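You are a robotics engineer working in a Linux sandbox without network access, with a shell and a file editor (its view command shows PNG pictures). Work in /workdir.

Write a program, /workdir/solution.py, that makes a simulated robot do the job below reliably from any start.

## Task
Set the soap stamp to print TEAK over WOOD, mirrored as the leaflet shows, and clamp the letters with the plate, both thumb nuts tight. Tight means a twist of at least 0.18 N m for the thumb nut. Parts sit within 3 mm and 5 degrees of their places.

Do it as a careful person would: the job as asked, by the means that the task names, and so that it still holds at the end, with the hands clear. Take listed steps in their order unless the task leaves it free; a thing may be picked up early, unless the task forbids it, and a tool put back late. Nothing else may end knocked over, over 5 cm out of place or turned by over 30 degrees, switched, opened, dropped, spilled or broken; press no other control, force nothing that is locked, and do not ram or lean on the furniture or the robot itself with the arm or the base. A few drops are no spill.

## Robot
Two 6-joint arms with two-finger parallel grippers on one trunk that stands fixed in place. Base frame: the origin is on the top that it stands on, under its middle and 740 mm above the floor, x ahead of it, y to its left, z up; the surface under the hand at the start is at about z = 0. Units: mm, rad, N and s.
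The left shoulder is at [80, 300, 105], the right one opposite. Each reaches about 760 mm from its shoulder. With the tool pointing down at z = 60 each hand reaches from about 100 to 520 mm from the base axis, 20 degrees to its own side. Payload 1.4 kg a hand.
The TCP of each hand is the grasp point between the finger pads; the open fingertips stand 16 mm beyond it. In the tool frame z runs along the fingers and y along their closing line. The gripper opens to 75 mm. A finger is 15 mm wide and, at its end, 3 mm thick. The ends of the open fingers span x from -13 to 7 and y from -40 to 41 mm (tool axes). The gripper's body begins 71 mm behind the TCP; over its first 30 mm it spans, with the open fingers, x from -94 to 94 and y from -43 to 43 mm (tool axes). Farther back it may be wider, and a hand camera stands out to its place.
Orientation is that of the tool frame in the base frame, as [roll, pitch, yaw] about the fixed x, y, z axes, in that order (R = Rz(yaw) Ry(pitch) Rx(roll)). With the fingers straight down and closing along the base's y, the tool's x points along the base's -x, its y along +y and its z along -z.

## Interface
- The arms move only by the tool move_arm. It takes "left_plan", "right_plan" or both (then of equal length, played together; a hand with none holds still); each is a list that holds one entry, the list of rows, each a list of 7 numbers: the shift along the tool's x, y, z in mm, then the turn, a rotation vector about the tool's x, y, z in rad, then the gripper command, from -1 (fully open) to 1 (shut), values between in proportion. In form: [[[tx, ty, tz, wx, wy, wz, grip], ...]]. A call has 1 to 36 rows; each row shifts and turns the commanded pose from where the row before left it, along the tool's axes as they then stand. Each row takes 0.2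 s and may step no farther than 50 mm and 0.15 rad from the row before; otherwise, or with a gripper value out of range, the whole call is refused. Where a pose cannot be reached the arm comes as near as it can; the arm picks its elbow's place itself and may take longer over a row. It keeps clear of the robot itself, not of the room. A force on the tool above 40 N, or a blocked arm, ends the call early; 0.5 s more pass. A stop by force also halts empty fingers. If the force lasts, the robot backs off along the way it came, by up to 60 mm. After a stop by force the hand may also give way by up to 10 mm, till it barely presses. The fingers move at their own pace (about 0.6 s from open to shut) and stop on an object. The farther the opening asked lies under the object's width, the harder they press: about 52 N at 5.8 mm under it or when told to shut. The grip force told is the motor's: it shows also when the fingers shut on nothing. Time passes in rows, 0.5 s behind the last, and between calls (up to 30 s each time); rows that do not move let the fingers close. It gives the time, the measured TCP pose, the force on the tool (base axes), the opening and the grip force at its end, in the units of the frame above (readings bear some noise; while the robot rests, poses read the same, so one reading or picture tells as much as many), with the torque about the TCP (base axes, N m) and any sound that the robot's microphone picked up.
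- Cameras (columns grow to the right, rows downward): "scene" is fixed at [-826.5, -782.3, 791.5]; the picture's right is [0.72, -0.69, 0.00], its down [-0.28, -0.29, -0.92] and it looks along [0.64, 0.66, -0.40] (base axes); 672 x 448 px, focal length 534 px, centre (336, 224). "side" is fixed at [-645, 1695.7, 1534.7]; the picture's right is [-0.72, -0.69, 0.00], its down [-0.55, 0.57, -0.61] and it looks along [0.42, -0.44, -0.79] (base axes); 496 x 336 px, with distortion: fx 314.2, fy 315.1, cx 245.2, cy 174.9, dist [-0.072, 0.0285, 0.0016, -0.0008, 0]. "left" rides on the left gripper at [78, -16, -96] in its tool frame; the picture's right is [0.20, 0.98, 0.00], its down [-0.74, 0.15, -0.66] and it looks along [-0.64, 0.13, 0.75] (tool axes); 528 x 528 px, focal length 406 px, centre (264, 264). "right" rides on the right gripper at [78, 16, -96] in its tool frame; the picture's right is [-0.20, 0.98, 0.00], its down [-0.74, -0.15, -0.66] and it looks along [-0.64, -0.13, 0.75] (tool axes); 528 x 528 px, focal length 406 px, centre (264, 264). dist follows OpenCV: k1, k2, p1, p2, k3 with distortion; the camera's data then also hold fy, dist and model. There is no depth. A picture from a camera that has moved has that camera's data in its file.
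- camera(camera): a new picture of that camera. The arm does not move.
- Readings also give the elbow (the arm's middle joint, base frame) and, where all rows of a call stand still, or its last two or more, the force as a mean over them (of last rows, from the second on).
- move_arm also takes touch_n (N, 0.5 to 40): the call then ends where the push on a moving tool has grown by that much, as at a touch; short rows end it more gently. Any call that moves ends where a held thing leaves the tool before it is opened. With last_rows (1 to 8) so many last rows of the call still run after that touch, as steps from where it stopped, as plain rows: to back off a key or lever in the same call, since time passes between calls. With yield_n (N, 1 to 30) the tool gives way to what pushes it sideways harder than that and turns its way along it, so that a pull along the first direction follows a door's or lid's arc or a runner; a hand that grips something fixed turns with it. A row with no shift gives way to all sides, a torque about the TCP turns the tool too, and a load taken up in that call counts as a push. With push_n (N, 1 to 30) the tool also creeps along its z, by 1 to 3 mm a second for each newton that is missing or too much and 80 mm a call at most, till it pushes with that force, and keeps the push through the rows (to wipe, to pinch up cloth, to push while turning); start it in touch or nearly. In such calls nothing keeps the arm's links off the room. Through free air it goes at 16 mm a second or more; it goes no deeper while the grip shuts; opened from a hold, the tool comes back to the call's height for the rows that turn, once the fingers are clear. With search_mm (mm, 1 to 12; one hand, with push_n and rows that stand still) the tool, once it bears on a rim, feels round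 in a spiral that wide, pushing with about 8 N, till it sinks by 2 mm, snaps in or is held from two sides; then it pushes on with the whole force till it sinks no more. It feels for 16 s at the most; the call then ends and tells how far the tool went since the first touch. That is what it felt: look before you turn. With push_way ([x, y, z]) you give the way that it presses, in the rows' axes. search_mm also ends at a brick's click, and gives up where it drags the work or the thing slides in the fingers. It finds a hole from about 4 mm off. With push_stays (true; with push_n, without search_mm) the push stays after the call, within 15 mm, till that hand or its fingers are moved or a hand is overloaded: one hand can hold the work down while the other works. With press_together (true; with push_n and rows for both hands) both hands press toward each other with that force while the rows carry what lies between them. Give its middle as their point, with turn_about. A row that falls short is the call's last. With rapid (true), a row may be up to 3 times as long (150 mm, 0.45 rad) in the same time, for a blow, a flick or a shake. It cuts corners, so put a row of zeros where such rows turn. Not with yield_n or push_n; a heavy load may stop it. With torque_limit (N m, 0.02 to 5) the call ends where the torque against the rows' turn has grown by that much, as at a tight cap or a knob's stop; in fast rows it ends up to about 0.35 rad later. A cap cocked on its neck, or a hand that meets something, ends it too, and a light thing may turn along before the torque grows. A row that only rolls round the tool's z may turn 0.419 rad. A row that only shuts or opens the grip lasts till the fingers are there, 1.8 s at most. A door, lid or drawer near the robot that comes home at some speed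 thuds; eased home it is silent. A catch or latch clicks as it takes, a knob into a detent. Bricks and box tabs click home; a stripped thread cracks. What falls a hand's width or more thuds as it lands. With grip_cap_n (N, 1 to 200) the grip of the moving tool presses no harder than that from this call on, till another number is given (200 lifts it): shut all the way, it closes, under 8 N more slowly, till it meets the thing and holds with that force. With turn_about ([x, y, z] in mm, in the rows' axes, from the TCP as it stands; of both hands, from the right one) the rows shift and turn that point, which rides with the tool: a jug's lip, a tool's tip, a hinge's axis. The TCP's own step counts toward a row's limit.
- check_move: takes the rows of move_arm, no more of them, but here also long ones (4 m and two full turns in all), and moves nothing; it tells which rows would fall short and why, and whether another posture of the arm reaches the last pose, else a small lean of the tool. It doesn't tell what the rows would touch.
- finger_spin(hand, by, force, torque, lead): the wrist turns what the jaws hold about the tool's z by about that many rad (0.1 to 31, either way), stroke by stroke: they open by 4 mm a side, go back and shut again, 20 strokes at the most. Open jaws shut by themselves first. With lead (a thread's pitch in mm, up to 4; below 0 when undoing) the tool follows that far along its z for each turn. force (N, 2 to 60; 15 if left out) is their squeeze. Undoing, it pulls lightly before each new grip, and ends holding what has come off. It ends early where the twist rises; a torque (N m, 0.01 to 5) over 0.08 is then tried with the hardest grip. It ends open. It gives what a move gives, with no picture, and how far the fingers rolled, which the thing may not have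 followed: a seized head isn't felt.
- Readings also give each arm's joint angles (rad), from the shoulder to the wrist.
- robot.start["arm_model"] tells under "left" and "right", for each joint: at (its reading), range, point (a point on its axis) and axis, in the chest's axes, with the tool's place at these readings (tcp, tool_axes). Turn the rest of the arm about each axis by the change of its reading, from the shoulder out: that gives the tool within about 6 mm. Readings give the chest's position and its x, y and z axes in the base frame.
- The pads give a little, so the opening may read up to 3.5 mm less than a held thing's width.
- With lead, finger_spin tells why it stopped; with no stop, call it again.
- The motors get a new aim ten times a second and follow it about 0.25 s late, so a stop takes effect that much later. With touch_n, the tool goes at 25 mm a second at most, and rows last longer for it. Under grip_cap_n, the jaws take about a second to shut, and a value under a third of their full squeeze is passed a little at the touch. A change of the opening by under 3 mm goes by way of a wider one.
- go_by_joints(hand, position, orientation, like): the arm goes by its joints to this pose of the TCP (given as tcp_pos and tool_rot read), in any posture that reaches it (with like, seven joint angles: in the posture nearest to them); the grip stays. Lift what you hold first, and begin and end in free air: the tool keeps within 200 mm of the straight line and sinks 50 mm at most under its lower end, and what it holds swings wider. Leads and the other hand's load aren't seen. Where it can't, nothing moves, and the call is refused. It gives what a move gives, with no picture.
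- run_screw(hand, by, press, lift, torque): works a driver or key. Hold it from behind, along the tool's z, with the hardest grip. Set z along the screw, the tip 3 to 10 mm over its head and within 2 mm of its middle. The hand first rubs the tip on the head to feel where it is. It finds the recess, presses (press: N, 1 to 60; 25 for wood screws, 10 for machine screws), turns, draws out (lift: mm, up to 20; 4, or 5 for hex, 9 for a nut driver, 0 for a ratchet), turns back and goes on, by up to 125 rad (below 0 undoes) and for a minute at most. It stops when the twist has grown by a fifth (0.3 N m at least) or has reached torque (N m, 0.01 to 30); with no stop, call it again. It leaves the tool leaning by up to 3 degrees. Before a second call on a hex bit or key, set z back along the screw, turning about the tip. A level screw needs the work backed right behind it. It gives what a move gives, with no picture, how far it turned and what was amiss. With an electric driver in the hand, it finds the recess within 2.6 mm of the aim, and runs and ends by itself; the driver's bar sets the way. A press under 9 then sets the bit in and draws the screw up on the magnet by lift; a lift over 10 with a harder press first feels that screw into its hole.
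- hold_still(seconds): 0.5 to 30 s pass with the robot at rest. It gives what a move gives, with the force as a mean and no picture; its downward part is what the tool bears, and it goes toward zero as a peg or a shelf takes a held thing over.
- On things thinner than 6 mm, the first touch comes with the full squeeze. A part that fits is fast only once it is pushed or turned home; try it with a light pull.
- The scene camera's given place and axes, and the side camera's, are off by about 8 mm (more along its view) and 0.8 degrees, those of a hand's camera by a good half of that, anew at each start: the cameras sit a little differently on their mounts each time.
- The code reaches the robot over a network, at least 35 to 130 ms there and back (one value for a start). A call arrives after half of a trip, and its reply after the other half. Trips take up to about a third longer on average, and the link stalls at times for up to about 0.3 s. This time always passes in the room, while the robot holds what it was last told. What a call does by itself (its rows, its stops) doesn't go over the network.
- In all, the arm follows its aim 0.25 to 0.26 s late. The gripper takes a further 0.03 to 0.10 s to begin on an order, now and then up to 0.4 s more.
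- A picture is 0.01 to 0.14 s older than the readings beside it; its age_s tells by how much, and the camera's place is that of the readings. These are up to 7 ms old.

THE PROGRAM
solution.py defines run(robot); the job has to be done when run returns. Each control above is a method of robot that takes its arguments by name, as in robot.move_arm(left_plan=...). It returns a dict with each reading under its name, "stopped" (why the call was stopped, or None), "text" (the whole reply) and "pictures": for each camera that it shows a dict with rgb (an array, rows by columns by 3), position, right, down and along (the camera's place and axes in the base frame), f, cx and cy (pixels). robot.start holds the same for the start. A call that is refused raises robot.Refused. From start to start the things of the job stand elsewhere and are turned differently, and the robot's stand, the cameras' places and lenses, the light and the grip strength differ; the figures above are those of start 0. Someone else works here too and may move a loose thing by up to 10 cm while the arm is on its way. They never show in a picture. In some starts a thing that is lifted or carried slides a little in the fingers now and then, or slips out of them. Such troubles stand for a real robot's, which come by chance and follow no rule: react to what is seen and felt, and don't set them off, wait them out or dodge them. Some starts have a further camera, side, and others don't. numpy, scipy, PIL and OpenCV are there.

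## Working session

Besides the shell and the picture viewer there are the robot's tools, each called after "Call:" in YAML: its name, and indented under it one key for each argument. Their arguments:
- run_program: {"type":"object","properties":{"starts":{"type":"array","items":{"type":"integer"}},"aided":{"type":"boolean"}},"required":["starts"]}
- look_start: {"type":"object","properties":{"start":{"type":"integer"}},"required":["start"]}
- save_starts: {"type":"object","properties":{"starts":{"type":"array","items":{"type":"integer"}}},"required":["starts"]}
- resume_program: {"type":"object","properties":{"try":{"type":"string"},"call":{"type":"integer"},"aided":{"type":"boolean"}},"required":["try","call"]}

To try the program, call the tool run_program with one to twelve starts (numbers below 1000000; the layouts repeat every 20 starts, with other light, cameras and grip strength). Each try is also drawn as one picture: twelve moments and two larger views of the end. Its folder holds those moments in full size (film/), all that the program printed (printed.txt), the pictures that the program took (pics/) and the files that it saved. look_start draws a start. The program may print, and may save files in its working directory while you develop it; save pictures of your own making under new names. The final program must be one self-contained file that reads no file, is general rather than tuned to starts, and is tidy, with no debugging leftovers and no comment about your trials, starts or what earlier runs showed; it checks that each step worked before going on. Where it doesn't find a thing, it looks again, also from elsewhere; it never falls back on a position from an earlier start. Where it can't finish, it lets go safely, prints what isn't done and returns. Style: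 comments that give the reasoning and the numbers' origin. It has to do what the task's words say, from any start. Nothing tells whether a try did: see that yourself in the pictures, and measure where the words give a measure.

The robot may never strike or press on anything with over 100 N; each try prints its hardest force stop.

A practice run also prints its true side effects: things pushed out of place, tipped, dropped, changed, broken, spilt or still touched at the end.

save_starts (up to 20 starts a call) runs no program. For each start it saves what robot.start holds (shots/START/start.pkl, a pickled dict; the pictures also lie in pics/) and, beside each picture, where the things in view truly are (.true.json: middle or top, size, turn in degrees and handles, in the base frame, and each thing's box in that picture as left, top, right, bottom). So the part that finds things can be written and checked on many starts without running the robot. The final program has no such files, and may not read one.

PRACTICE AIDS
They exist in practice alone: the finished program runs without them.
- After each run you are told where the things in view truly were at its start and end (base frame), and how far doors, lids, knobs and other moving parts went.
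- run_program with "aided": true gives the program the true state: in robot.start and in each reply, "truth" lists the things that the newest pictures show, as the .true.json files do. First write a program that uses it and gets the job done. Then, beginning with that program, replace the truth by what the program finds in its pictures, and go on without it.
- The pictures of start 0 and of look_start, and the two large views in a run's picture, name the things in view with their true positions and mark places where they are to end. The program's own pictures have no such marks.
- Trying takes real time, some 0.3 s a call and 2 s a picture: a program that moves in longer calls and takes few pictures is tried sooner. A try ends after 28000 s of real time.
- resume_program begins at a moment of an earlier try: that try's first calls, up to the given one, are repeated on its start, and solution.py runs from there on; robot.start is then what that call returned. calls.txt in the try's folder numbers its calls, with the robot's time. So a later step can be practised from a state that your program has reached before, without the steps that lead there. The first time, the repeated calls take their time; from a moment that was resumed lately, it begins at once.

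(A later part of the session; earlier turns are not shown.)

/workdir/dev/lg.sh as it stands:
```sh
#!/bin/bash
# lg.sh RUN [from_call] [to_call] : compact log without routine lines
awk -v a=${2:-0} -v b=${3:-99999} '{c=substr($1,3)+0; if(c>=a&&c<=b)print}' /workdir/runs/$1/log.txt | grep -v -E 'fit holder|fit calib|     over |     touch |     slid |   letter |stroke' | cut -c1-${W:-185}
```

```bash
cd /workdir && cat src/i_job.py
```

```text
# ----------------------------------------------------------------------------------------------
# Getting to know the bench, and taking and carrying things
# ----------------------------------------------------------------------------------------------

class Failure(Exception):
    """The job can't be finished."""


class Worker:
    """Both arms with their cameras: what every step of the job has in common."""

    def __init__(self, robot):
        self.robot, self.bench = robot, Bench()
        self.arms = [Arm(robot, side, self.bench) for side in ("right", "left")]
        self.holder_views = []      # arm, joint readings and fit of each calibration picture
        self.search_poses = []

    def go(self, arm, tool):
        for other in self.arms:
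            if other is not arm:
                other.park()
        arm.travel(tool)

    # Calibration

    def survey(self):
        """Looks round from near the arms' bases, as the leaflet and the wall may stand anywhere farther out."""
        places = [(azimuth, 240, 160) for azimuth in (25, 50, 75)] + [(azimuth, 130, 140) for azimuth in (65, 35, 5)]
        shots = []
        for arm in self.arms:
            own = [arm.shoot()]
            for place in places:
                arm.travel(arm.facing(*place))
                own.append(arm.shoot())
            arm.hand, arm.open_shot = fit_fingers(own).frame, own[0]
            for shot in own:
                arm.place_camera(shot)
            # The fingers are of a neutral dark grey.
            fingers = cv2.erode(own[0].finger_mask(), np.ones((9, 9), np.uint8)) > 0
            arm.white = np.median([shot.raw[fingers].mean(0) for shot in own], axis=0)
            for shot in own:
                shot.balance(arm.white)
            shots += [(arm, shot) for shot in own]
        score, holder = search_flat([shot for _, shot in shots], HOLDER, HOLDER_TOP, (350, 0), 350)[0]
        if score < 0.4:
            raise Failure("the holder is not to be seen")
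        # The stamp faces the one who sets it.
        self.bench.set_holder(holder if holder[:2, 1] @ holder[:2, 3] > 0 else holder @ pose(rotation=turn(np.pi * Z)))
        for arm in self.arms[::-1]:
            shots += [(arm, shot) for shot in self.view_holder(arm)]
        self.bench.things.append(Thing(PLATE, self.bench.on_rests))
        self.bench.search_anew()
        for arm, shot in shots:
            arm.place_camera(shot)
            self.bench.take_in(shot, shot.open_view())
        dbg("survey", self)  #DBG

    def view_holder(self, arm):
        """Calibrates an arm on pictures of the holder from five unlike poses."""
        shots, poses, good = [], [], 0
        while good < 5 and len(poses) < 12:
            if self.face(self.bench.holder[:3, 3], poses, (15, 45), arms=[arm]) is None:
                continue
            shot = arm.shoot()
            shots.append(shot)
            guess = self.bench.holder
            if good < 2:
                guess = search_flat([shot], HOLDER, HOLDER_TOP, guess[:2, 3], 60)[0][1]
                guess = guess @ pose(rotation=turn(np.pi * Z * (guess[:3, 1] @ self.bench.holder[:3, 1] < 0)))
            trust = weights(10, 10, 15, 0.06, 0.06, 0.07)
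            fit = fit_shape(shot, HOLDER, shot.seen_from_here(guess), trust, 25, restarts=12)
            dbg("fit", "calib", shot, HOLDER, fit)  #DBG
            if fit.share > 0.75 and fit.matched > 80:
                good += 1
                self.holder_views.append((arm, shot.joints, fit))
                self.calibrate()
        if good < 2:
            raise Failure(f"the {arm.side} hand's camera does not make out the holder")
        return shots

    def calibrate(self):
        """Finds the joints' offsets and the holder's place that agree best with all its pictures."""
        spreads, usual = np.tile(ERROR_SPREADS, 2), np.tile(USUAL_ERRORS, 2)
        # Beside the fit's own error there is the play of the joints: 0.4 mm and 0.002 rad.
        play = np.diag(np.square([0.4] * 3 + [0.002] * 3))
        roots = [np.linalg.cholesky(np.linalg.inv(np.linalg.inv(fit.information + 1e-6 * np.eye(6)) + play)).T
                 for _, _, fit in self.holder_views]

        def misses(values):
            holder = lying_flat(*values[-3:-1], HOLDER_TOP, values[-1])
            errors = dict(zip(self.arms, values[:-3].reshape(2, -1)))
            return np.concatenate([(values[:-3] - usual) / spreads] + [
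                root @ difference(fit.frame, arm.hand @ inverse(arm.tool_at(joints, errors[arm])) @ holder)
                for root, (arm, joints, fit) in zip(roots, self.holder_views)])

        start = np.r_[self.arms[0].errors, self.arms[1].errors, self.bench.holder[:2, 3], yaw_of(self.bench.holder)]
        values = least_squares(misses, start, loss="soft_l1", f_scale=2, x_scale=np.r_[spreads, 10, 10, 0.04],
                               max_nfev=25).x
        for arm, errors in zip(self.arms, values[:-3].reshape(2, -1)):
            arm.errors = errors
        self.bench.set_holder(lying_flat(*values[-3:-1], HOLDER_TOP, values[-1]))
        dbg("calib", self, misses(values))  #DBG

    # Looking

    def look(self, arm, target=None):
        """Takes a picture and brings the bench up to date. Returns whether it shows the target."""
        shot = arm.shoot()
        return self.bench.take_in(shot, self.view_past_load(arm, shot), target)

    @staticmethod
    def view_past_load(arm, shot):
        if arm.held is None:
            return shot.open_view()
        return shot.open_view([(shot.hand @ inverse(arm.grip), arm.held.shape)], 13)

    def face(self, point, earlier, slants, arms=None, **wishes):
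        """Brings an open hand's camera before a point, and returns that arm, if any gets there.

        The pose is unlike the earlier ones, and is added to them.
        """
        for _ in range(3):
            arm, tool = choose_view(arms or self.arms, self.bench, point, earlier, slants, **wishes)
            if arm is None:
                break
            earlier.append(tool)
            try:
                self.go(arm, tool)
            except Setback:
                continue
            if arm.width < FULL_OPENING - 5:
                arm.set_opening(FULL_OPENING)
            return arm
        earlier.append(np.eye(4))
        return None

    def look_at(self, thing):
        """Its face tells which part it is; how it lies is better seen from above."""
        normal = Z if thing.looks else unit(thing.frame[:3, 2] + 0.3 * Z)
        arm = self.face(thing.middle, thing.looks, (20, 32), normal=normal)
        return arm is not None and self.look(arm, thing)

    def search_further(self, among=True):
        """Looks at the nearest of these cells that has not been searched. Returns whether there is any."""
        bench = self.bench
        cells, wanted = bench.cells[(bench.wanting > 0) & among], bench.wanting.copy()
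        if len(cells):
            point = cells[np.linalg.norm(cells - bench.last_loss, axis=1).argmin()]
            arm = self.face(point, self.search_poses, (20, 45), searching=True)
            # A part is at least as large as a cell, and the next search covers what this one skips.
            near = np.linalg.norm(bench.cells - point, axis=1) < (35 if arm else 70)
            if arm is not None:
                self.look(arm)
            bench.wanting -= near & (bench.wanting == wanted)
        return len(cells) > 0

    def fallen_on_holder(self, shape):
        """The topmost thing of that shape that lies loose on the holder, if any, after a close look at it."""
        while True:
            fallen = [thing for thing in self.bench.loose(shape) if self.bench.over_holder(thing.middle)]
            thing = max(fallen, key=lambda one: one.middle[2], default=None)
            if thing is None:
                if not self.search_further(self.bench.over_holder(self.bench.cells)):
                    return None
            elif len(thing.looks) < 2:
                self.look_at(thing)
            else:
                return thing

    def seek(self, shape, letter=None):
        """A loose thing of that shape and letter. Reads doubtful letters, then searches the bench.

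        Whatever has fallen on the holder comes first, as it is in the way there.
        """
        for _ in range(2):
            while True:
                if fallen := self.fallen_on_holder(shape):
                    return fallen
                things = self.bench.loose(shape)
                fitting = [thing for thing in things if thing.known and thing.letter == letter]
                if fitting:
                    return max(fitting, key=lambda thing: (-len(thing.bad_grips), thing.upright, thing.worth))
                doubtful = sorted((thing for thing in things if not thing.known), reverse=True,
                                  key=lambda thing: (thing.letter == letter, -len(thing.looks), thing.worth))
                unread = [thing for thing in doubtful if len(thing.looks) < 2 + thing.upright]
                # A lying block is stood up to be read; one that seems to bear another letter only at the last.
                lying = [thing for thing in doubtful if not thing.upright and thing.worth > 0.0015]
                likely = [thing for thing in lying if thing.letter == letter or thing.lead < 2 * SURE]
                if unread:
                    self.look_at(unread[0])
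                elif likely:
                    return likely[0]
                elif not self.search_further():
                    break
            if lying:
                return lying[0]
            self.bench.search_anew(self.bench.last_loss)
        raise Failure("the next part is not to be found")

    # Taking and setting down

    def plan_for(self, thing, goal):
        plan = Planner(self.arms, self.bench, thing, goal).choose_grip()
        dbg("plan", thing, plan)  #DBG
        if plan is None:
            self.look_at(thing)
            raise Setback("no hand can take it")
        return plan

    def take(self, thing, plan, letter=None):
        """Closes in on a thing, looking anew at each stage since it may be moved meanwhile, and takes it."""
        arm, grip, opening = plan.arm, plan.grip @ plan.approach.skew, plan.approach.opening
        planned = thing.frame
        # Drawn back along its fingers, the hand has the thing in view however it is tilted.
        room, points = self.bench.obstacles(), hand_points(FULL_OPENING)
        lookouts = [planned @ grip @ pose(-back * Z) for back in (65, 50, 35)]
        lookouts = [tool for tool in lookouts
                    if arm.margin(tool) > SAFE_MARGIN and crowding(room, points, tool, []) < 1]
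        try:
            self.go(arm, (lookouts + [planned @ grip @ pose(-STRAIGHT * Z)])[0])
        except Setback:
            thing.bad_grips.append((arm.side, planned @ grip))
            raise
        for stage in range(4):
            if not self.look(arm, thing):
                thing.worth = 0.0
                if thing in self.bench.things:
                    thing.bad_grips.append((arm.side, planned @ grip))
                    if not self.look_at(thing) and len(thing.bad_grips) > 2 and thing in self.bench.things:
                        self.bench.things.remove(thing)
                raise Setback("it is not where it was")
            if thing.shape is BLOCK and not thing.upright and planned[:3, 0] @ thing.frame[:3, 0] < 0:
                # Its letter now reads the other way round, which is all the same for standing it up.
                half = spun(pose(), np.pi)
                planned, grip, plan = planned @ half, half @ grip, plan._replace(grip=half @ plan.grip)
            change = difference(planned, thing.frame)
            dbg("take", thing, change)  #DBG
            unwanted = thing.known and thing.letter != letter and not self.bench.over_holder(thing.middle)
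            if norm(change[:3]) > 25 or norm(change[3:]) > 0.3 or unwanted:
                raise Setback("it lies otherwise than it seemed to")
            ready = drawn_back(thing.frame @ grip)
            if stage and norm(difference(arm.tool, ready)[:3]) < 5:
                break
            arm.order_opening(opening)
            arm.travel(ready, opening)
        gripping = placed(self.bench.settled(thing) @ grip, hand_points(opening))
        if self.bench.obstacles(thing)(gripping) < plan.approach.room - 1.2:
            raise Setback("there is no room for the fingers")
        self.grasp(thing, plan)

    def grasp(self, thing, plan):
        """Grips and lifts a thing before which the hand stands ready."""
        arm, goal = plan.arm, thing.frame @ plan.grip @ plan.approach.skew
        arm.glide(goal @ pose(-12 * Z), goal, pace=5)
        miss = difference(arm.tool, goal)
        if norm(miss[:3]) < 4:
            arm.set_opening(0)
        dbg("grip", arm, miss)  #DBG
        if not arm.closed_on(kind_of_grip(thing.shape, plan.grip).width):
            thing.bad_grips.append((arm.side, goal))
            self.let_go(arm, plan.approach.opening + 4)
            raise Setback("the fingers did not close on it")
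        arm.held = thing
        arm.grip = arm.first_grip = plan.grip @ inverse(goal) @ arm.tool
        self.bench.things.remove(thing)
        arm.lift(12)
        self.check_hold(arm, arm.shoot())

    def measure_hold(self, arm, shot, loose=1):
        """Measures how the thing lies in the fingers, which it may have slid in by about loose mm.

        Returns whether it is seen.
        """
        shape = arm.held.shape
        guess = shot.hand @ inverse(arm.grip)
        # Its like would be taken for a part of it, and the letters stand out of the plate's windows.
        view = shot.open_view([(shot.seen_from_here(thing.frame), thing.shape)
                               for thing in self.bench.things if thing.shape in (shape, BLOCK)])
        if shape is not PLATE:
            view |= shot.open_view() & (cv2.erode(shot.cover([(guess, shape)], 1), np.ones((7, 7), np.uint8)) > 0)
        # The pads fix it along their closing line and against turning about any other line.
        to_tool = np.kron(np.eye(2), arm.grip[:3, :3].T)
        trust = to_tool.T @ weights(1.5 * loose, 1.0, 1.0 * loose, 0.02, 0.03 * loose, 0.02) @ to_tool
        # It may have stayed put, moved a little, or slipped down. A fit for the one ends on other edges
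        # if the other is true, so all are tried. The farther it has moved, the better it has to match.
        best, best_score = None, 0
        for slip, reach, restarts in ((0, 2, 0), (0, 8, 3), (5, 8, 3)):
            start = shot.seen_from_here(shifted(shot.camera @ guess, -slip * Z))
            fit = fit_shape(shot, shape, start, trust, reach * loose, view, restarts * loose)
            strayed, moved = (norm(apply(frame, shape.middle) - apply(fit.frame, shape.middle))
                              for frame in (start, guess))
            score = fit.share - 0.04 * strayed / loose - 0.015 * slip
            credible = fit.matched > 50 or (fit.share > 0.4 if moved < 2.5 else fit.share > 0.6 and fit.matched > 18)
            dbg("fit", "hold%d%d" % (slip, reach), shot, shape, fit, guess) if not credible else None  #DBG
            if credible and score > best_score:
                best, best_score = fit, score
            if best_score > 0.85:
                break
        if best is not None:
            dbg("fit", "hold", shot, shape, best, guess)  #DBG
            arm.grip = inverse(best.frame) @ shot.hand
        return best is not None

    def check_hold(self, arm, shot, strictly=False):
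        """Strictly, it is not enough that the fingers feel the thing."""
        if arm.dropped:
            raise Setback("it has slipped out of the fingers")
        if not (self.measure_hold(arm, shot) or self.measure_hold(arm, shot, 5)) and strictly:
            raise Setback("it is not seen in the fingers")

    def let_go(self, arm, opening):
        """Opens the fingers where they are and draws them back."""
        if arm.held is not None:
            arm.held.frame, arm.held.worth = arm.load, 0.002
            self.bench.things.append(arm.held)
            arm.held = None
        arm.set_opening(opening)
        back = drawn_back(arm.tool)
        arm.glide(back if arm.margin(back) > 0 else shifted(arm.tool, 10 * Z))

    def set_down(self, arm, goal):
        """Sets what the hand holds on a free spot, chosen with the next grip in mind."""
        thing, opening = arm.held, kind_of_grip(arm.held.shape, arm.grip).opening
        for _ in range(4):
            tool = Planner(self.arms, self.bench, thing, goal).choose_spot([(arm, arm.grip, 0.0)])[2]
            if tool is None:
                break
            grip, spot = arm.grip, tool @ inverse(arm.grip)
            ground = apply(spot, thing.shape.corners)[:, 2].min()
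            thing.bad_spots.append(spot[:3, 3])
            self.go(arm, shifted(tool, 15 * Z))
            shot = arm.shoot()
            self.check_hold(arm, shot)
            self.bench.take_in(shot, self.view_past_load(arm, shot))
            tool = shifted(tool, (ground - apply(tool @ inverse(arm.grip), thing.shape.corners)[:, 2].min()) * Z)
            free = crowding(self.bench.obstacles(), arm.outline(opening), shifted(tool, 4 * Z), [], 0)
            if norm(difference(grip, arm.grip)[3:]) < 0.1 and np.isfinite(free):
                # The arm gives about 0.6 mm for each newton, so it needs no stop on the force.
                arm.glide(shifted(tool, 8 * Z), shifted(tool, -4 * Z), pace=3, pressing=True)
                dbg("down", arm, tool)  #DBG
                arm.glide(shifted(arm.tool, -0.5 * Z), pace=4, pressing=True)
                self.let_go(arm, opening + 4)
                # From an edge it drops onto a face.
                standing = lying_flat(*thing.frame[:2, 3], ground, yaw_of(thing.frame))
                thing.frame = standing if thing.frame[2, 2] > 0.5 else thing.shape.levelled(thing.frame)
                thing.looks, thing.bad_grips, thing.bad_spots = [], [], []
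                return
        raise Setback("there is no free spot to set a part down")

    def fetch(self, shape, goal, letter=None):
        """Returns an arm that holds such a thing in a grip that can bring it to the goal."""
        for _ in range(5):
            thing = self.seek(shape, letter)
            plan = self.plan_for(thing, goal)
            self.take(thing, plan, letter)
            if plan.direct and thing.known and thing.letter == letter:
                return plan.arm
            self.set_down(plan.arm, goal)
        raise Setback("it does not come to lie well in the hand")

    def persist(self, step, goal, *arguments):
        """Tries a step till it works. After a setback the hands are emptied, so that it can begin anew."""
        for _ in range(12):
            try:
                for arm in self.arms:
                    self.empty(arm, goal)
                return step(goal, *arguments)
            except Setback as setback:
                trouble = setback
                dbg("note", "SETBACK", setback)  #DBG
        raise Failure(trouble)

    def empty(self, arm, goal):
        if arm.dropped:
            arm.held = None
            self.bench.search_anew(arm.tool[:3, 3])
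        if arm.held is not None:
            self.set_down(arm, goal)

    def withdraw(self):
        """Lets go of anything still held, low over what is under it, and brings the hands clear."""
        for arm in self.arms:
            with contextlib.suppress(Setback):
                if arm.held is not None and not arm.dropped:
                    lowest = apply(arm.load, arm.held.shape.corners)[:, 2].min()
                    lower = shifted(arm.tool, (self.bench.ground_at(arm.tool[:3, 3]) - lowest - 2) * Z)
                    arm.send(arm.rows_through([forward(arm.side, arm.joints_for(lower))], 5), touch_n=6)
                    self.let_go(arm, arm.width + 12)
            try:
                arm.park()
            except Setback:
                arm.held = None
                arm.lift(60)
```

```bash
cd /workdir && cat src/j_steps.py
```

```text
# ----------------------------------------------------------------------------------------------
# The steps of the leaflet
# ----------------------------------------------------------------------------------------------

class Pocket:
    """A letter's place in the holder. All its frames are given in the holder's frame.

    The arms come to rest up to 1.5 mm off, but a pocket leaves 0.4 mm on each side of a foot. So
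    a block goes in leaning: its lowest corner is put well inside the pocket, and slid into the
    pocket's corner. It leans away from the letters that are set, and by no more than lets the
    foot go all the way down.
    """

    LEAN = 7.5 * DEG
    # Places of the lowest corner count inwards from the pocket's corner. The next letter stands
    # 3.5 mm off, and the holder's top goes on for 8.6 mm beside the row.
    INSIDE, BESIDE = np.array([3, 3.8, 0]), np.array([0, -4.5, 0])
    # Each try takes the pocket to lie a little elsewhere, as the same error would stop it again.
    SHIFTS = np.array([(0, 0, 0), (1.5, 1.5, 0), (3.5, 3.5, 0), (-2, -2, 0), (3, 0, 0), (0, 3, 0), (0, 0, 0)])

    def __init__(self, letter, x, y):
        self.letter, self.seat = letter, pose((x, y, -POCKET_DEPTH))
        self.outwards = np.array([-1, np.sign(y), 0])
        self.corner = np.array([x, y, 0]) + self.outwards * np.r_[POCKET_SIZE, 0] / 2
        self.foot_corner = self.outwards * (BODY, FOOT, 0) / 2
        self.halves = [0, np.pi] if letter == "O" else [0]
        self.block = None       # what was left here

    def leaning(self, inside, height, lean=LEAN):
        """A block's frame with its lowest corner so far inside the pocket's corner, at that height."""
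        return (pose(self.corner - inside * self.outwards + height * Z, turn(lean * np.cross(Z, self.outwards)))
                @ pose(-self.foot_corner))

    def verdict(self, shot, holder):
        """1 if the picture has the letter where it belongs, -1 if it hasn't, 0 if it can't tell.

        Seen from over 24 degrees aside, a block that has not sunk in shows its letter 3 mm off.
        There a letter matches by 0.4 at most, and in its right place mostly by 0.6 or more. At
        such a slant a letter with fewer strokes may match better by 0.2.
        """
        frame = shot.seen_from_here(holder @ self.seat)
        scores = read_letter(shot, frame, shot.open_view())
        steepness = unit(inverse(frame)[:3, 3] - BODY_TOP * Z)[2]
        if not scores.any() or not np.cos(56 * DEG) < steepness < np.cos(24 * DEG):
            return 0
        score = scores[LETTERS.index(self.letter), 0]
        dbg("note", "   letter", self.letter, score, scores.max())  #DBG
        return -1 if score < max(0.45, scores.max() - 0.22) else int(score > max(0.6, scores.max() - 0.1))


class Guesses:
    """How far a part must lie from where it was seen to belong (x, y, yaw), learnt from each try."""

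    def __init__(self, *spreads):
        draws = np.random.default_rng(0).normal(size=(3000, 3)) * 1.8
        self.offsets, self.odds = draws * spreads, np.exp(-np.sqrt(1 + (draws ** 2).sum(1)) * 1.5)

    def learn(self, offset, play, passed):
        near = np.exp(-0.5 * (((self.offsets - offset) / play) ** 2).sum(1))
        self.odds *= 0.02 + near if passed else 1 - 0.85 * near

    @property
    def best(self):
        return self.offsets[self.odds.argmax()]


class Job(Worker):
    """Each step takes the goal of its part first, and raises Setback unless it has checked its work."""

    def __init__(self, robot):
        super().__init__(robot)
        self.pockets = [Pocket(*slot) for slot in SLOTS]

    def see_holder(self, arm, shot):
        """The holder's frame as this picture has it, with the arm's present error in it; or None."""
        covering = [(shot.seen_from_here(thing.frame), thing.shape) for thing in self.bench.things]
        covering += [(shot.hand @ inverse(arm.grip), arm.held.shape)] if arm.held else []
        guess = shot.seen_from_here(self.bench.holder)
        trust = weights(2, 2, 2, 0.012, 0.012, 0.012)
        fit = fit_shape(shot, HOLDER, guess, trust, 14, shot.open_view(covering), restarts=6)
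        dbg("fit", "holder", shot, HOLDER, fit, guess)  #DBG
        return shot.camera @ fit.frame if fit.share > 0.55 and fit.matched > 24 else None

    def hover(self, arm, goal):
        """Brings the part over its goal. Returns which of the goal's frames, and the holder as seen from there."""
        choice = goal.costs(arm, self.bench.obstacles(), arm.grip[None])[1][0]
        self.go(arm, goal.ways[-1](goal.frames[choice] @ arm.grip))
        shot = arm.shoot()
        self.check_hold(arm, shot, strictly=True)
        if arm.slid:
            raise Setback("it has slid too far in the fingers")
        holder = self.see_holder(arm, shot)
        return choice, self.bench.holder if holder is None else holder

    def leave_in_place(self, arm, opening, frame):
        thing = arm.held
        arm.relax()
        self.let_go(arm, opening)
        thing.frame, thing.in_place = self.bench.holder @ frame, True
        return thing

    def views_of_holder(self, point, first=None):
        """Pictures of a place on the holder from unlike poses, each with the holder's frame in it."""
        poses = []
        for arm in [first] * (first is not None) + [None] * 4:
            arm = arm or self.face(apply(self.bench.holder, point), poses, (32, 46))
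            if arm is not None:
                shot = arm.shoot()
                holder = self.see_holder(arm, shot)
                if holder is not None:
                    yield shot, holder

    # The letters

    def letter_goal(self, pocket):
        holder = self.bench.holder
        # The block comes down beside its pocket, on the side where no letter stands yet.
        frame = holder @ pocket.leaning(0, -5)
        ways = [lambda tools: holder @ pocket.seat @ inverse(frame) @ tools,
                *(moved_by(holder[:3, :3] @ (4 * Z - place * pocket.outwards))
                  for place in (pocket.INSIDE, pocket.BESIDE)),
                moved_by(15 * Z - 5 * holder[:3, 0])]
        return Goal([spun(frame, half) for half in pocket.halves], ways, BODY, BODY + 7, 26 * DEG)

    def set_letter(self, goal, pocket):
        arm = None
        if pocket.block is None:
            arm = self.fetch(BLOCK, goal, pocket.letter)
            for shift in pocket.SHIFTS:
                choice, holder = self.hover(arm, goal)
                if self.insert(arm, pocket, holder, pocket.halves[choice], shift):
                    break
                arm.lift(12)
            else:
                raise Setback("it does not go into its pocket")
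            pocket.block = self.leave_in_place(arm, goal.opening, pocket.seat)
            arm.lift(30)
        if self.misplaced([pocket], arm):
            self.take_out(goal, pocket)
            raise Setback("it does not stand right in its pocket")

    @staticmethod
    def insert(arm, pocket, holder, half, shift):
        """Feels the block's foot into its pocket. Returns whether it has sunk in."""

        def tool(inside, height, lean=pocket.LEAN):
            """The block is straightened only as far as the wrist gets."""
            tools = np.array([spun(holder @ pocket.leaning(inside, height, more), half) @ arm.grip
                              for more in np.linspace(lean, pocket.LEAN, 6)])
            return tools[np.argmax(arm.margin(tools) > 0.005)]

        def corner():
            """How far inside the lowest corner is, and how high."""
            place = apply(inverse(holder) @ spun(arm.load, half), pocket.foot_corner)
            return (place - pocket.corner) * (Z - pocket.outwards)

        def tell(what):  #DBG
            dbg("note", "   ", what, corner(), "f", holder[:3, :3].T @ arm.force)  #DBG

        arm.glide(tool(pocket.BESIDE, 5), pace=5)
        tell("over")  #DBG
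        for depth in np.arange(1, -15, -2.5):
            top = corner()[2]
            if top > 9:
                raise Setback("something is in its way")
            arm.glide(tool(pocket.BESIDE, depth), pace=2.5, pressing=True)
            tell("top")  #DBG
            # In free air too a joint may stick for a step, but there the force reads under 1.5 N.
            if top - corner()[2] < 1 and (arm.force[2] > 2 or corner()[2] - depth > 4.5):
                break
        # Pressed so, the top reads 1.5 mm low. The rest is mostly the picture's error along its line of sight.
        top, sight = corner()[2], apply(inverse(holder) @ arm.tool, inverse(arm.hand)[:3, 3]) - pocket.corner
        holder = holder @ pose(top * Z + 0.7 * (top + 1.5) * (sight / sight[2] - Z) - shift * pocket.outwards)
        # The sole meets the pocket's far rims when its corner is 2 mm deep. In free air the arm trails by 2 mm at most.
        arm.glide(tool(corner(), 3.5), tool(pocket.INSIDE, 3.5), pace=3, pressing=True)
        arm.glide(tool(pocket.INSIDE, -4.6), pace=2.5, pressing=True)
        tell("touch")  #DBG
        level = corner()[2]
        for beyond in (3.5, 5.5):
            # Pressed hard while it slides, the block would turn in the fingers, or stick short of the corner.
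            arm.glide(tool(pocket.INSIDE / 2, level - 0.2), tool(-beyond, level - 1.2), pace=1.5, pressing=True)
            tell("slid")  #DBG
            if arm.force[2] > 1:
                level += min(0.4 * arm.force[2], 1.5)       # the arm gives by 0.6 mm for each newton
                arm.glide(tool(-beyond, level - 1.2), pace=1, pressing=True)
                tell("eased")  #DBG
            arm.glide(tool(0.5 - beyond, level - 4), tool(2.5 - beyond, -POCKET_DEPTH - 4, pocket.LEAN / 3),
                      pace=1.5, pressing=True)
            tell("down")  #DBG
            # Pressed on the floor the corner reads 7 to 9 mm deep, and held up by a rim 4 mm at most.
            if corner()[2] < -9.8:      # it has met neither, so the top was not where it was felt
                return False
            if corner()[2] < -5.3:
                # Left leaning it could jam. The pocket's middle is 0.4 mm inside, and the arm trails.
                arm.glide(tool(corner() + 0.8, corner()[2] - 2.5, 0), pace=1.5, pressing=True)
                tell("straight")  #DBG
                return True
            dbg("stuck", arm, holder)  #DBG
            arm.glide(tool(pocket.INSIDE / 2, level + 0.5), pace=2, pressing=True)
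        return False

    def misplaced(self, pockets, arm=None):
        """The pockets against whose letter two more pictures speak than for it. One more for it settles it too."""
        tally = dict.fromkeys(pockets, 0)
        for pocket in pockets:
            views = self.views_of_holder(apply(pocket.seat, BODY_TOP * Z), arm)
            while -2 < tally[pocket] < 1 and (view := next(views, None)):
                for other in pockets:
                    tally[other] += other.verdict(*view) if tally[other] < 1 else 0
        return [pocket for pocket in pockets if tally[pocket] <= -2]

    def take_out(self, goal, pocket):
        """Sets aside what was left in a pocket, to be read anew. Among the others it can't be made
        out, so it is taken where it was left, at a height between the pocket's floor and its rim."""
        block, pocket.block = pocket.block, None
        if block is None:
            return
        block.frame, block.bad_grips = shifted(block.frame, POCKET_DEPTH / 2 * Z), []
        for _ in range(3):
            if block in self.bench.things:
                with contextlib.suppress(Setback):
                    plan = self.plan_for(block, goal)
                    plan.arm.set_opening(plan.approach.opening)
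                    self.go(plan.arm, drawn_back(block.frame @ plan.grip @ plan.approach.skew))
                    self.grasp(block, plan)
        if block in self.bench.things:      # it has fallen over
            self.bench.things.remove(block)
            self.bench.search_anew(block.middle)
        block.in_place = False
        block.votes *= 0.9 * SURE / max(block.lead, SURE)
        for arm in self.arms:
            self.empty(arm, goal)

    # The plate

    def plate_goal(self):
        # The fingertips stand 2.5 mm under the plate, and so meet the holder first.
        return Goal([spun(shifted(self.bench.holder, 5 * Z), half) for half in (0, np.pi)], [moved_by(35 * Z)],
                    PLATE_SIZE[1], PLATE_SIZE[1] + 8, 20 * DEG)

    def set_plate(self, goal):
        plate = self.seek(PLATE)
        plan = self.plan_for(plate, goal)
        arm, grip = plan.arm, plan.grip
        # The plate will hide the holder. So the hand first looks at it from where it is to come back to.
        half = (0, np.pi)[arm.margin(np.array(goal.frames) @ grip).argmax()]
        joints = arm.joints_for(spun(self.bench.holder, half) @ grip)
        self.go(arm, arm.tool_at(arm.raised(joints, arm.outline(), 90)[-1]))
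        arm.set_opening(FULL_OPENING)
        holder = self.see_holder(arm, arm.shoot())
        holder = spun(self.bench.holder if holder is None else holder, half)
        self.take(plate, plan)
        self.go(arm, shifted(holder, 36 * Z) @ arm.grip)
        self.feel_down(arm, lying_flat(*holder[:3, 3], yaw_of(holder)))
        self.leave_in_place(arm, goal.opening, pose(PLATE_SEAT * Z))
        arm.lift(40)
        for shot, holder in self.views_of_holder(np.zeros(3), arm):
            seat = shot.seen_from_here(shifted(holder, PLATE_SEAT * Z))
            view = shot.open_view([(shot.seen_from_here(thing.frame), BLOCK) for thing in self.bench.all(BLOCK)])
            fit = fit_shape(shot, PLATE, seat, weights(1, 1, 4, 0.03, 0.03, 0.01), 8, view, restarts=4)
            dbg("fit", "seated", shot, PLATE, fit, seat)  #DBG
            # Caught on a stud or on the letters, an end of it would be 14 mm higher.
            if fit.share > 0.55 and np.abs(apply(inverse(seat) @ fit.frame, PLATE.corners) - PLATE.corners).max() < 6:
                return
        plate.in_place = False
        raise Setback("it does not lie flat on the letters' feet")

    def feel_down(self, arm, holder):
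        """Lowers the plate over the letters and then the studs, by steps of 3 mm: about 6 N at most.

        Where it doesn't sink, it is lifted a little and tried at the likeliest place that is left.
        """
        guesses, passed, offset = Guesses(0.8, 0.8, 0.25 * DEG), False, np.zeros(3)
        over_letters, over_studs = np.array([1.2, 0.65, 0.8 * DEG]), np.array([0.55, 0.55, 0.35 * DEG])

        def measure():
            there = inverse(holder) @ arm.load
            return np.r_[there[:2, 3], yaw_of(there)], there[2, 3] + abs(there[2, 0]) * STUD_X

        def tool(offset, height):
            return holder @ lying_flat(*offset[:2], height, offset[2]) @ arm.grip

        self.check_hold(arm, arm.shoot(), strictly=True)
        arm.glide(tool(offset, 29.5), pace=3)
        for _ in range(60):
            _, before = measure()
            arm.glide(tool(offset, apply(inverse(holder), arm.load[:3, 3])[2] - 3), pace=2, pressing=True)
            if before < STUD_TOP + 3:       # where only one end bears, the plate tips in the fingers
                self.measure_hold(arm, arm.shoot())
            at, height = measure()
            dbg("note", "   feel", at * (1, 1, 1 / DEG), height, "f", holder[:3, :3].T @ arm.force)  #DBG
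            if height < 8:
                arm.glide(tool(at, 2), pace=2, pressing=True)
                return
            if not passed and height < 21:
                passed = True
                guesses.learn(at, over_letters, True)
                offset = guesses.best
            if before - height < 1.2:
                guesses.learn(at, over_studs if passed else over_letters, False)
                offset = guesses.best
                arm.glide(tool(at, height + 1.8), tool(offset, height + 1.8), tool(offset, height + 0.8),
                          pace=2, pressing=True)
        arm.glide(tool(at, 36), pace=3)
        raise Setback("it does not go down over the letters and studs")

    # The thumb nuts

    def nut_goal(self, side):
        top = self.bench.holder @ pose((side * STUD_X, 0, STUD_TOP))

        def dislike(arm, tools):
            """A stroke has to be a flat long, with 5 degrees to spare, and long ones are fewer.
            Only from beyond the holder's end does the camera see that end past the plate."""
            back, forth = turning_range(arm, tools, top[:3, 3])
            flats = (forth - back - 4.9 * DEG) // FLAT
            from_beyond = side * tools[:, :3, 0] @ top[:3, 0]
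            return np.where(flats > 0, 3 / np.maximum(flats, 1), np.inf) + 0.7 * (1 - from_beyond)

        return Goal([spun(top, flat * FLAT) for flat in range(12)], [moved_by(22 * Z)], NUT_WIDTH, NUT_OPENING,
                    4 * DEG, dislike)

    def set_nut(self, goal, side):
        arm = self.fetch(NUT, goal)
        for spread in (0.6, 0.9, 1.3):
            choice, holder = self.hover(arm, goal)
            top = lying_flat(*apply(holder, (side * STUD_X, 0, STUD_TOP)), yaw_of(goal.frames[choice]))
            if self.find_stud(arm, top, Guesses(spread, spread, 0)):
                break
            arm.lift(10)
        else:
            raise Setback("it does not find the stud")
        turned = self.wind(arm, NUT_TURNS * 1.5)
        # Tight over 2.5 mm too early, it is cocked on the thread; never tight, it has not taken hold.
        if not NUT_TURNS - 5 * np.pi < turned < NUT_TURNS * 1.5:
            self.wind(arm, -min(turned, NUT_TURNS) - np.pi)
            arm.lift(12)
            raise Setback("it does not run down the thread")
        self.leave_in_place(arm, NUT_OPENING, pose((side * STUD_X, 0, PLATE_SEAT + PLATE_SIZE[2])))

    @staticmethod
    def find_stud(arm, top, guesses):
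        """Taps the nut on the stud's end till it sinks on, which is by 2 mm. Dragged, it would turn in the fingers."""

        def tap(offset, depth):
            here = apply(inverse(top), arm.load[:3, 3])
            clear = max(here[2], depth + 6)
            arm.glide(*[top @ pose(point) @ arm.grip for point in ((*here[:2], clear), (*offset, clear))], pace=3)
            arm.glide(top @ pose((*offset, depth)) @ arm.grip, pace=2, pressing=True)
            return apply(inverse(top), arm.load[:3, 3])

        # Well off the middle the collar surely lands on the stud, which tells the height of its end.
        touches = [tap((4.5, 0), -4.5)[2]]
        for _ in range(22):
            at = tap(guesses.best[:2], max(touches[-3:]) - 3.6)
            dbg("note", "   stud", touches[-1], at, "f", arm.force)  #DBG
            if at[2] < np.median(touches[-3:]) - 1.25:
                return True
            touches.append(at[2])
            guesses.learn(np.r_[at[:2], 0], np.array([0.5, 0.5, 1]), False)
        return False

    def wind(self, arm, angle):
        """Turns the nut stroke by stroke, by that angle (clockwise) or till it is tight. Returns how far."""
        axis, start, sense = arm.load[:3, 3], arm.tool, np.sign(angle)

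        def tool(spin, sink=0.0):
            return shifted(turn_about(axis, -sense * spin * Z) @ start, -sink * Z)

        def stroke(end, pressed, **options):
            sink = sense * min(turned, NUT_TURNS) * THREAD / (2 * np.pi) + pressed
            spins = np.linspace(at, end, 2 + int(abs(end - at) / 0.1))[1:]
            return arm.glide(*[tool(spin, sink) for spin in spins], **options)

        # A stroke is so many flats long, so that the fingers meet two flats again, and keeps off the wrist's limits.
        back, forth = sorted(sense * end for end in turning_range(arm, start, axis))
        length = FLAT * max((forth - back) // FLAT, 1)
        last = max((back + forth + length) / 2, 0)
        first = last - length
        at, turned, played_out = 0.0, 0.0, False
        for _ in range(130):
            # The wrist may come to rest some degrees short, so a stroke is over once it is played to its end.
            if played_out or at > last - 0.05:
                arm.set_opening(NUT_OPENING)
                stroke(first, 0, pace=42, torque_limit=2)
                arm.set_opening(0)
                at = first
                if not arm.closed_on(NUT_WIDTH):
                    arm.held = None
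                    self.let_go(arm, NUT_OPENING)
                    self.bench.search_anew(axis)
                    raise Setback("the nut has fallen off the stud")
            # Till the thread has taken hold, the nut is pressed down. The hand stops a quarter of a
            # second late, so the last turn is made slowly.
            slow = sense > 0 and turned > NUT_TURNS - 0.9
            end = last if slow or sense < 0 else min(last, at + NUT_TURNS - 0.6 - turned)
            stopped = stroke(end, 2 * (sense > 0 and turned < 5), pace=18 if slow else 42, pressing=True,
                             torque_limit=TIGHT if sense > 0 else 1.5)
            tight = stopped and sense > 0 and self.stands_twist(arm)
            now = min(np.linspace(at, end, 300), key=lambda spin: norm(difference(tool(spin), arm.tool)[3:]))
            at, turned, played_out = now, turned + now - at, end == last and not stopped
            dbg("note", "   stroke", turned, stopped, arm.width, arm.torque)  #DBG
            if tight or turned > abs(angle):
                return turned
        raise Failure("a thumb nut does not turn")

    @staticmethod
    def stands_twist(arm):
        """Whether the nut holds the wrist back by 2 degrees, which takes 0.24 N m. A free one trails by under 1."""
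        arm.aim = arm.reading       # after a stop on the torque, that is the command
        arm.send([[0, 0, 0, 0, 0, DEG, arm.order]] * 4 + [[0] * 6 + [arm.order]] * 2, pressing=True)
        dbg("note", "   twist", difference(arm.reading, arm.aim) * (1, 1, 1, 57.3, 57.3, 57.3), arm.torque, arm.force, arm.width)  #DBG
        return difference(arm.reading, arm.aim)[5] > 2 * DEG

    # The whole

    def work(self):
        self.survey()
        dbg("state", self, "survey")  #DBG
        to_set = self.pockets
        for _ in range(3):
            for pocket in to_set:
                self.persist(self.set_letter, self.letter_goal(pocket), pocket)
            dbg("state", self, "letters")  #DBG
            wrong = self.misplaced(self.pockets)
            if not wrong:
                break
            # A block can't lean in between two others, so the later ones come out too.
            to_set = self.pockets[self.pockets.index(wrong[0]):]
            for pocket in to_set[::-1]:
                self.persist(self.take_out, self.letter_goal(pocket), pocket)
        else:
            raise Failure("the letters do not stay in their pockets")
        self.persist(self.set_plate, self.plate_goal())
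        dbg("state", self, "plate")  #DBG
        for side in (-1, 1):
            self.persist(self.set_nut, self.nut_goal(side), side)

    def undone(self):
        in_place = [thing.shape for thing in self.bench.things if thing.in_place]
        return ([f"letter {pocket.letter}" for pocket in self.pockets if pocket.block is None]
                + ["plate"] * (PLATE not in in_place) + ["thumb nut"] * (2 - in_place.count(NUT)))


def run(robot):
    job = Job(robot)
    try:
        job.work()
    except (Failure, Setback) as trouble:
        print(f"Not done: {', '.join(job.undone())}. The first of these failed, as {trouble}.")
    job.withdraw()
```

```bash
cd /workdir && W=200 dev/lg.sh 030_start163 165 240 | head -120; ls runs/030_start163 | head -30
```

```text
[c166 p58 t378]   grip w 13.9 miss [0.53 0.12 0.28] [ 0.01  0.03 -0.38] f [-0.1  1.  -0.8]
[c168 p59 t379]   fit hold58 0.59 29 [-0.13 -2.23 -2.35] [-1.82  0.55  0.04]
[c168 p59 t379]   fit hold 0.84 32 [ 0.31  0.42 -0.73] [ 1.54  0.09 -0.18]
[c169 p59 t382] move_arm stop: stopped in row 9 (left hand): the held thing left the tool; the commanded pose is now the measured one | stopped in row 9 (left hand): the held thing left the tool; the 
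[c169 p59 t382] SETBACK stopped in row 9 (left hand): the held thing left the tool; the commanded pose is now the measured one
[c188 p66 t442] PLAN brass D 0.06 w4.6 [440. 119.  16.] yaw 74 tilt 96 | true  o  d=[-0.1  1.  -1.9] yaw -103.0 tilt 97
[c188 p66 t442]      left relay 28.0 1.2 [0. 0. 0.] grip [ -0.  -13.8  32.4] z [ 0.    0.83 -0.56] joints [ 26.  11. 122.  13.  98.  12.] cpu 73
[c190 p67 t449]   take O 0.04 w5.1 [ 1.77 -1.78  1.33] [ 0.   -0.44 -0.04] | true  o  d=[-1.2  2.9 -0.3] yaw -103.0 tilt 97
[c192 p68 t451]   take O 0.07 w5.5 [ 1.58 -1.69  0.73] [0.   0.08 0.01] | true  o  d=[-0.6  2.8 -0.3] yaw -103.0 tilt 97
[c194 p68 t454]   grip w 13.9 miss [-0.54 -0.69 -0.49] [ 0.27 -0.04  0.09] f [-1.6  0.7  0.4]
[c196 p69 t455]   fit hold 0.92 33 [ 0.2  -0.15 -0.43] [-1.56  0.79 -0.64]
[c198 p70 t462]   fit hold 0.92 35 [-0.17  0.07  0.21] [ 0.12  0.19 -0.01]
[c199 p70 t466]   down at [438.  89.  47.] dz 0.38 f [-0.3 -0.6  1.9]
[c205 p71 t473] PLAN brass None 0.00 w3.3 [528. -12.  15.] yaw 148 tilt 90 | true  a  d=[ 0.6 -0.9 -0.7] yaw 0.0 tilt 97
[c205 p71 t473]      left relay 31.0 1.2 [15.  0.  0.] grip [-13.8   0.   17.8] z [0.94 0.   0.34] joints [29. 57. 43. 59. 92. 40.] cpu 77
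[c207 p72 t481]   take None 0.00 w2.4 [0.35 3.17 2.78] [ 2.38 -0.   -0.  ] | true  a  d=[ 2.8  2.1 -1. ] yaw 0.0 tilt 97
[c209 p73 t486]   take None 0.00 w2.7 [-0.4   3.03  2.77] [3.47 0.   0.  ] | true  a  d=[ 2.9  1.6 -0.3] yaw 0.0 tilt 97
[c209 p73 t486] SETBACK there is no room for the fingers
[c209 p73 t486] PLAN brass None 0.00 w2.7 [530. -10.  16.] yaw -171 tilt 90 | true  a  d=[ 2.9  1.6 -0.3] yaw 0.0 tilt 97
[c212 p74 t502] SETBACK no hand can take it
[c212 p74 t502] PLAN brass None 0.00 w4.5 [529. -10.  15.] yaw -174 tilt 90 | true  a  d=[ 1.5  1.4 -0.7] yaw 0.0 tilt 97
[c214 p75 t516] SETBACK no hand can take it
[c214 p75 t516] PLAN brass None 0.00 w3.8 [528.  -8.  14.] yaw -172 tilt 90 | true  a  d=[ 0.7  3.1 -2.3] yaw 0.0 tilt 97
[c216 p76 t526] SETBACK no hand can take it
[c216 p76 t526] PLAN brass None 0.00 w3.0 [528. -10.  14.] yaw 178 tilt 90 | true  a  d=[ 1.3  1.  -1.9] yaw 0.0 tilt 97
[c220 p77 t547] SETBACK no hand can take it
[c220 p77 t547] PLAN brass None 0.00 w3.1 [528. -10.  13.] yaw 169 tilt 90 | true  a  d=[ 0.7  1.2 -2.5] yaw 0.0 tilt 97
[c223 p78 t565] SETBACK no hand can take it
[c223 p78 t565] PLAN brass None 0.00 w2.2 [527.  -8.  12.] yaw -175 tilt 90 | true  a  d=[-0.3  3.4 -4.3] yaw 0.0 tilt 97
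[c226 p79 t583] SETBACK no hand can take it
[c226 p79 t583] PLAN brass None 0.00 w2.6 [528. -14.   9.] yaw 157 tilt 90 | true  a  d=[ 0.6 -2.3 -7. ] yaw 0.0 tilt 97
[c228 p80 t593] SETBACK no hand can take it
[c228 p80 t593] PLAN brass None 0.00 w2.5 [530. -13.  13.] yaw 162 tilt 90 | true  a  d=[ 3.3 -1.8 -3.4] yaw 0.0 tilt 97
[c230 p81 t604] SETBACK no hand can take it
[c230 p81 t604] PLAN brass None 0.00 w3.4 [530. -13.  14.] yaw 168 tilt 90 | true  a  d=[ 2.6 -2.  -2.2] yaw 0.0 tilt 97
[c233 p82 t622] SETBACK no hand can take it
[c234 p82 t629] END real 823 cpu 147
calls.txt
film
film.png
log.txt
meta.pkl
o015_calib.jpg
o016_calib.jpg
o017_calib.jpg
o018_calib.jpg
o019_calib.jpg
o020_calib.jpg
o021_calib.jpg
o022_calib.jpg
o023_calib.jpg
o024_calib.jpg
o027_hold.jpg
o028_hold.jpg
o028_holder.jpg
o029_holder.jpg
o032_hold.jpg
o032_hold58.jpg
o033_hold.jpg
o033_holder.jpg
o034_holder.jpg
o037_hold.jpg
o037_hold58.jpg
o053_hold.jpg
o054_hold.jpg
o054_hold58.jpg
o059_hold.jpg
```

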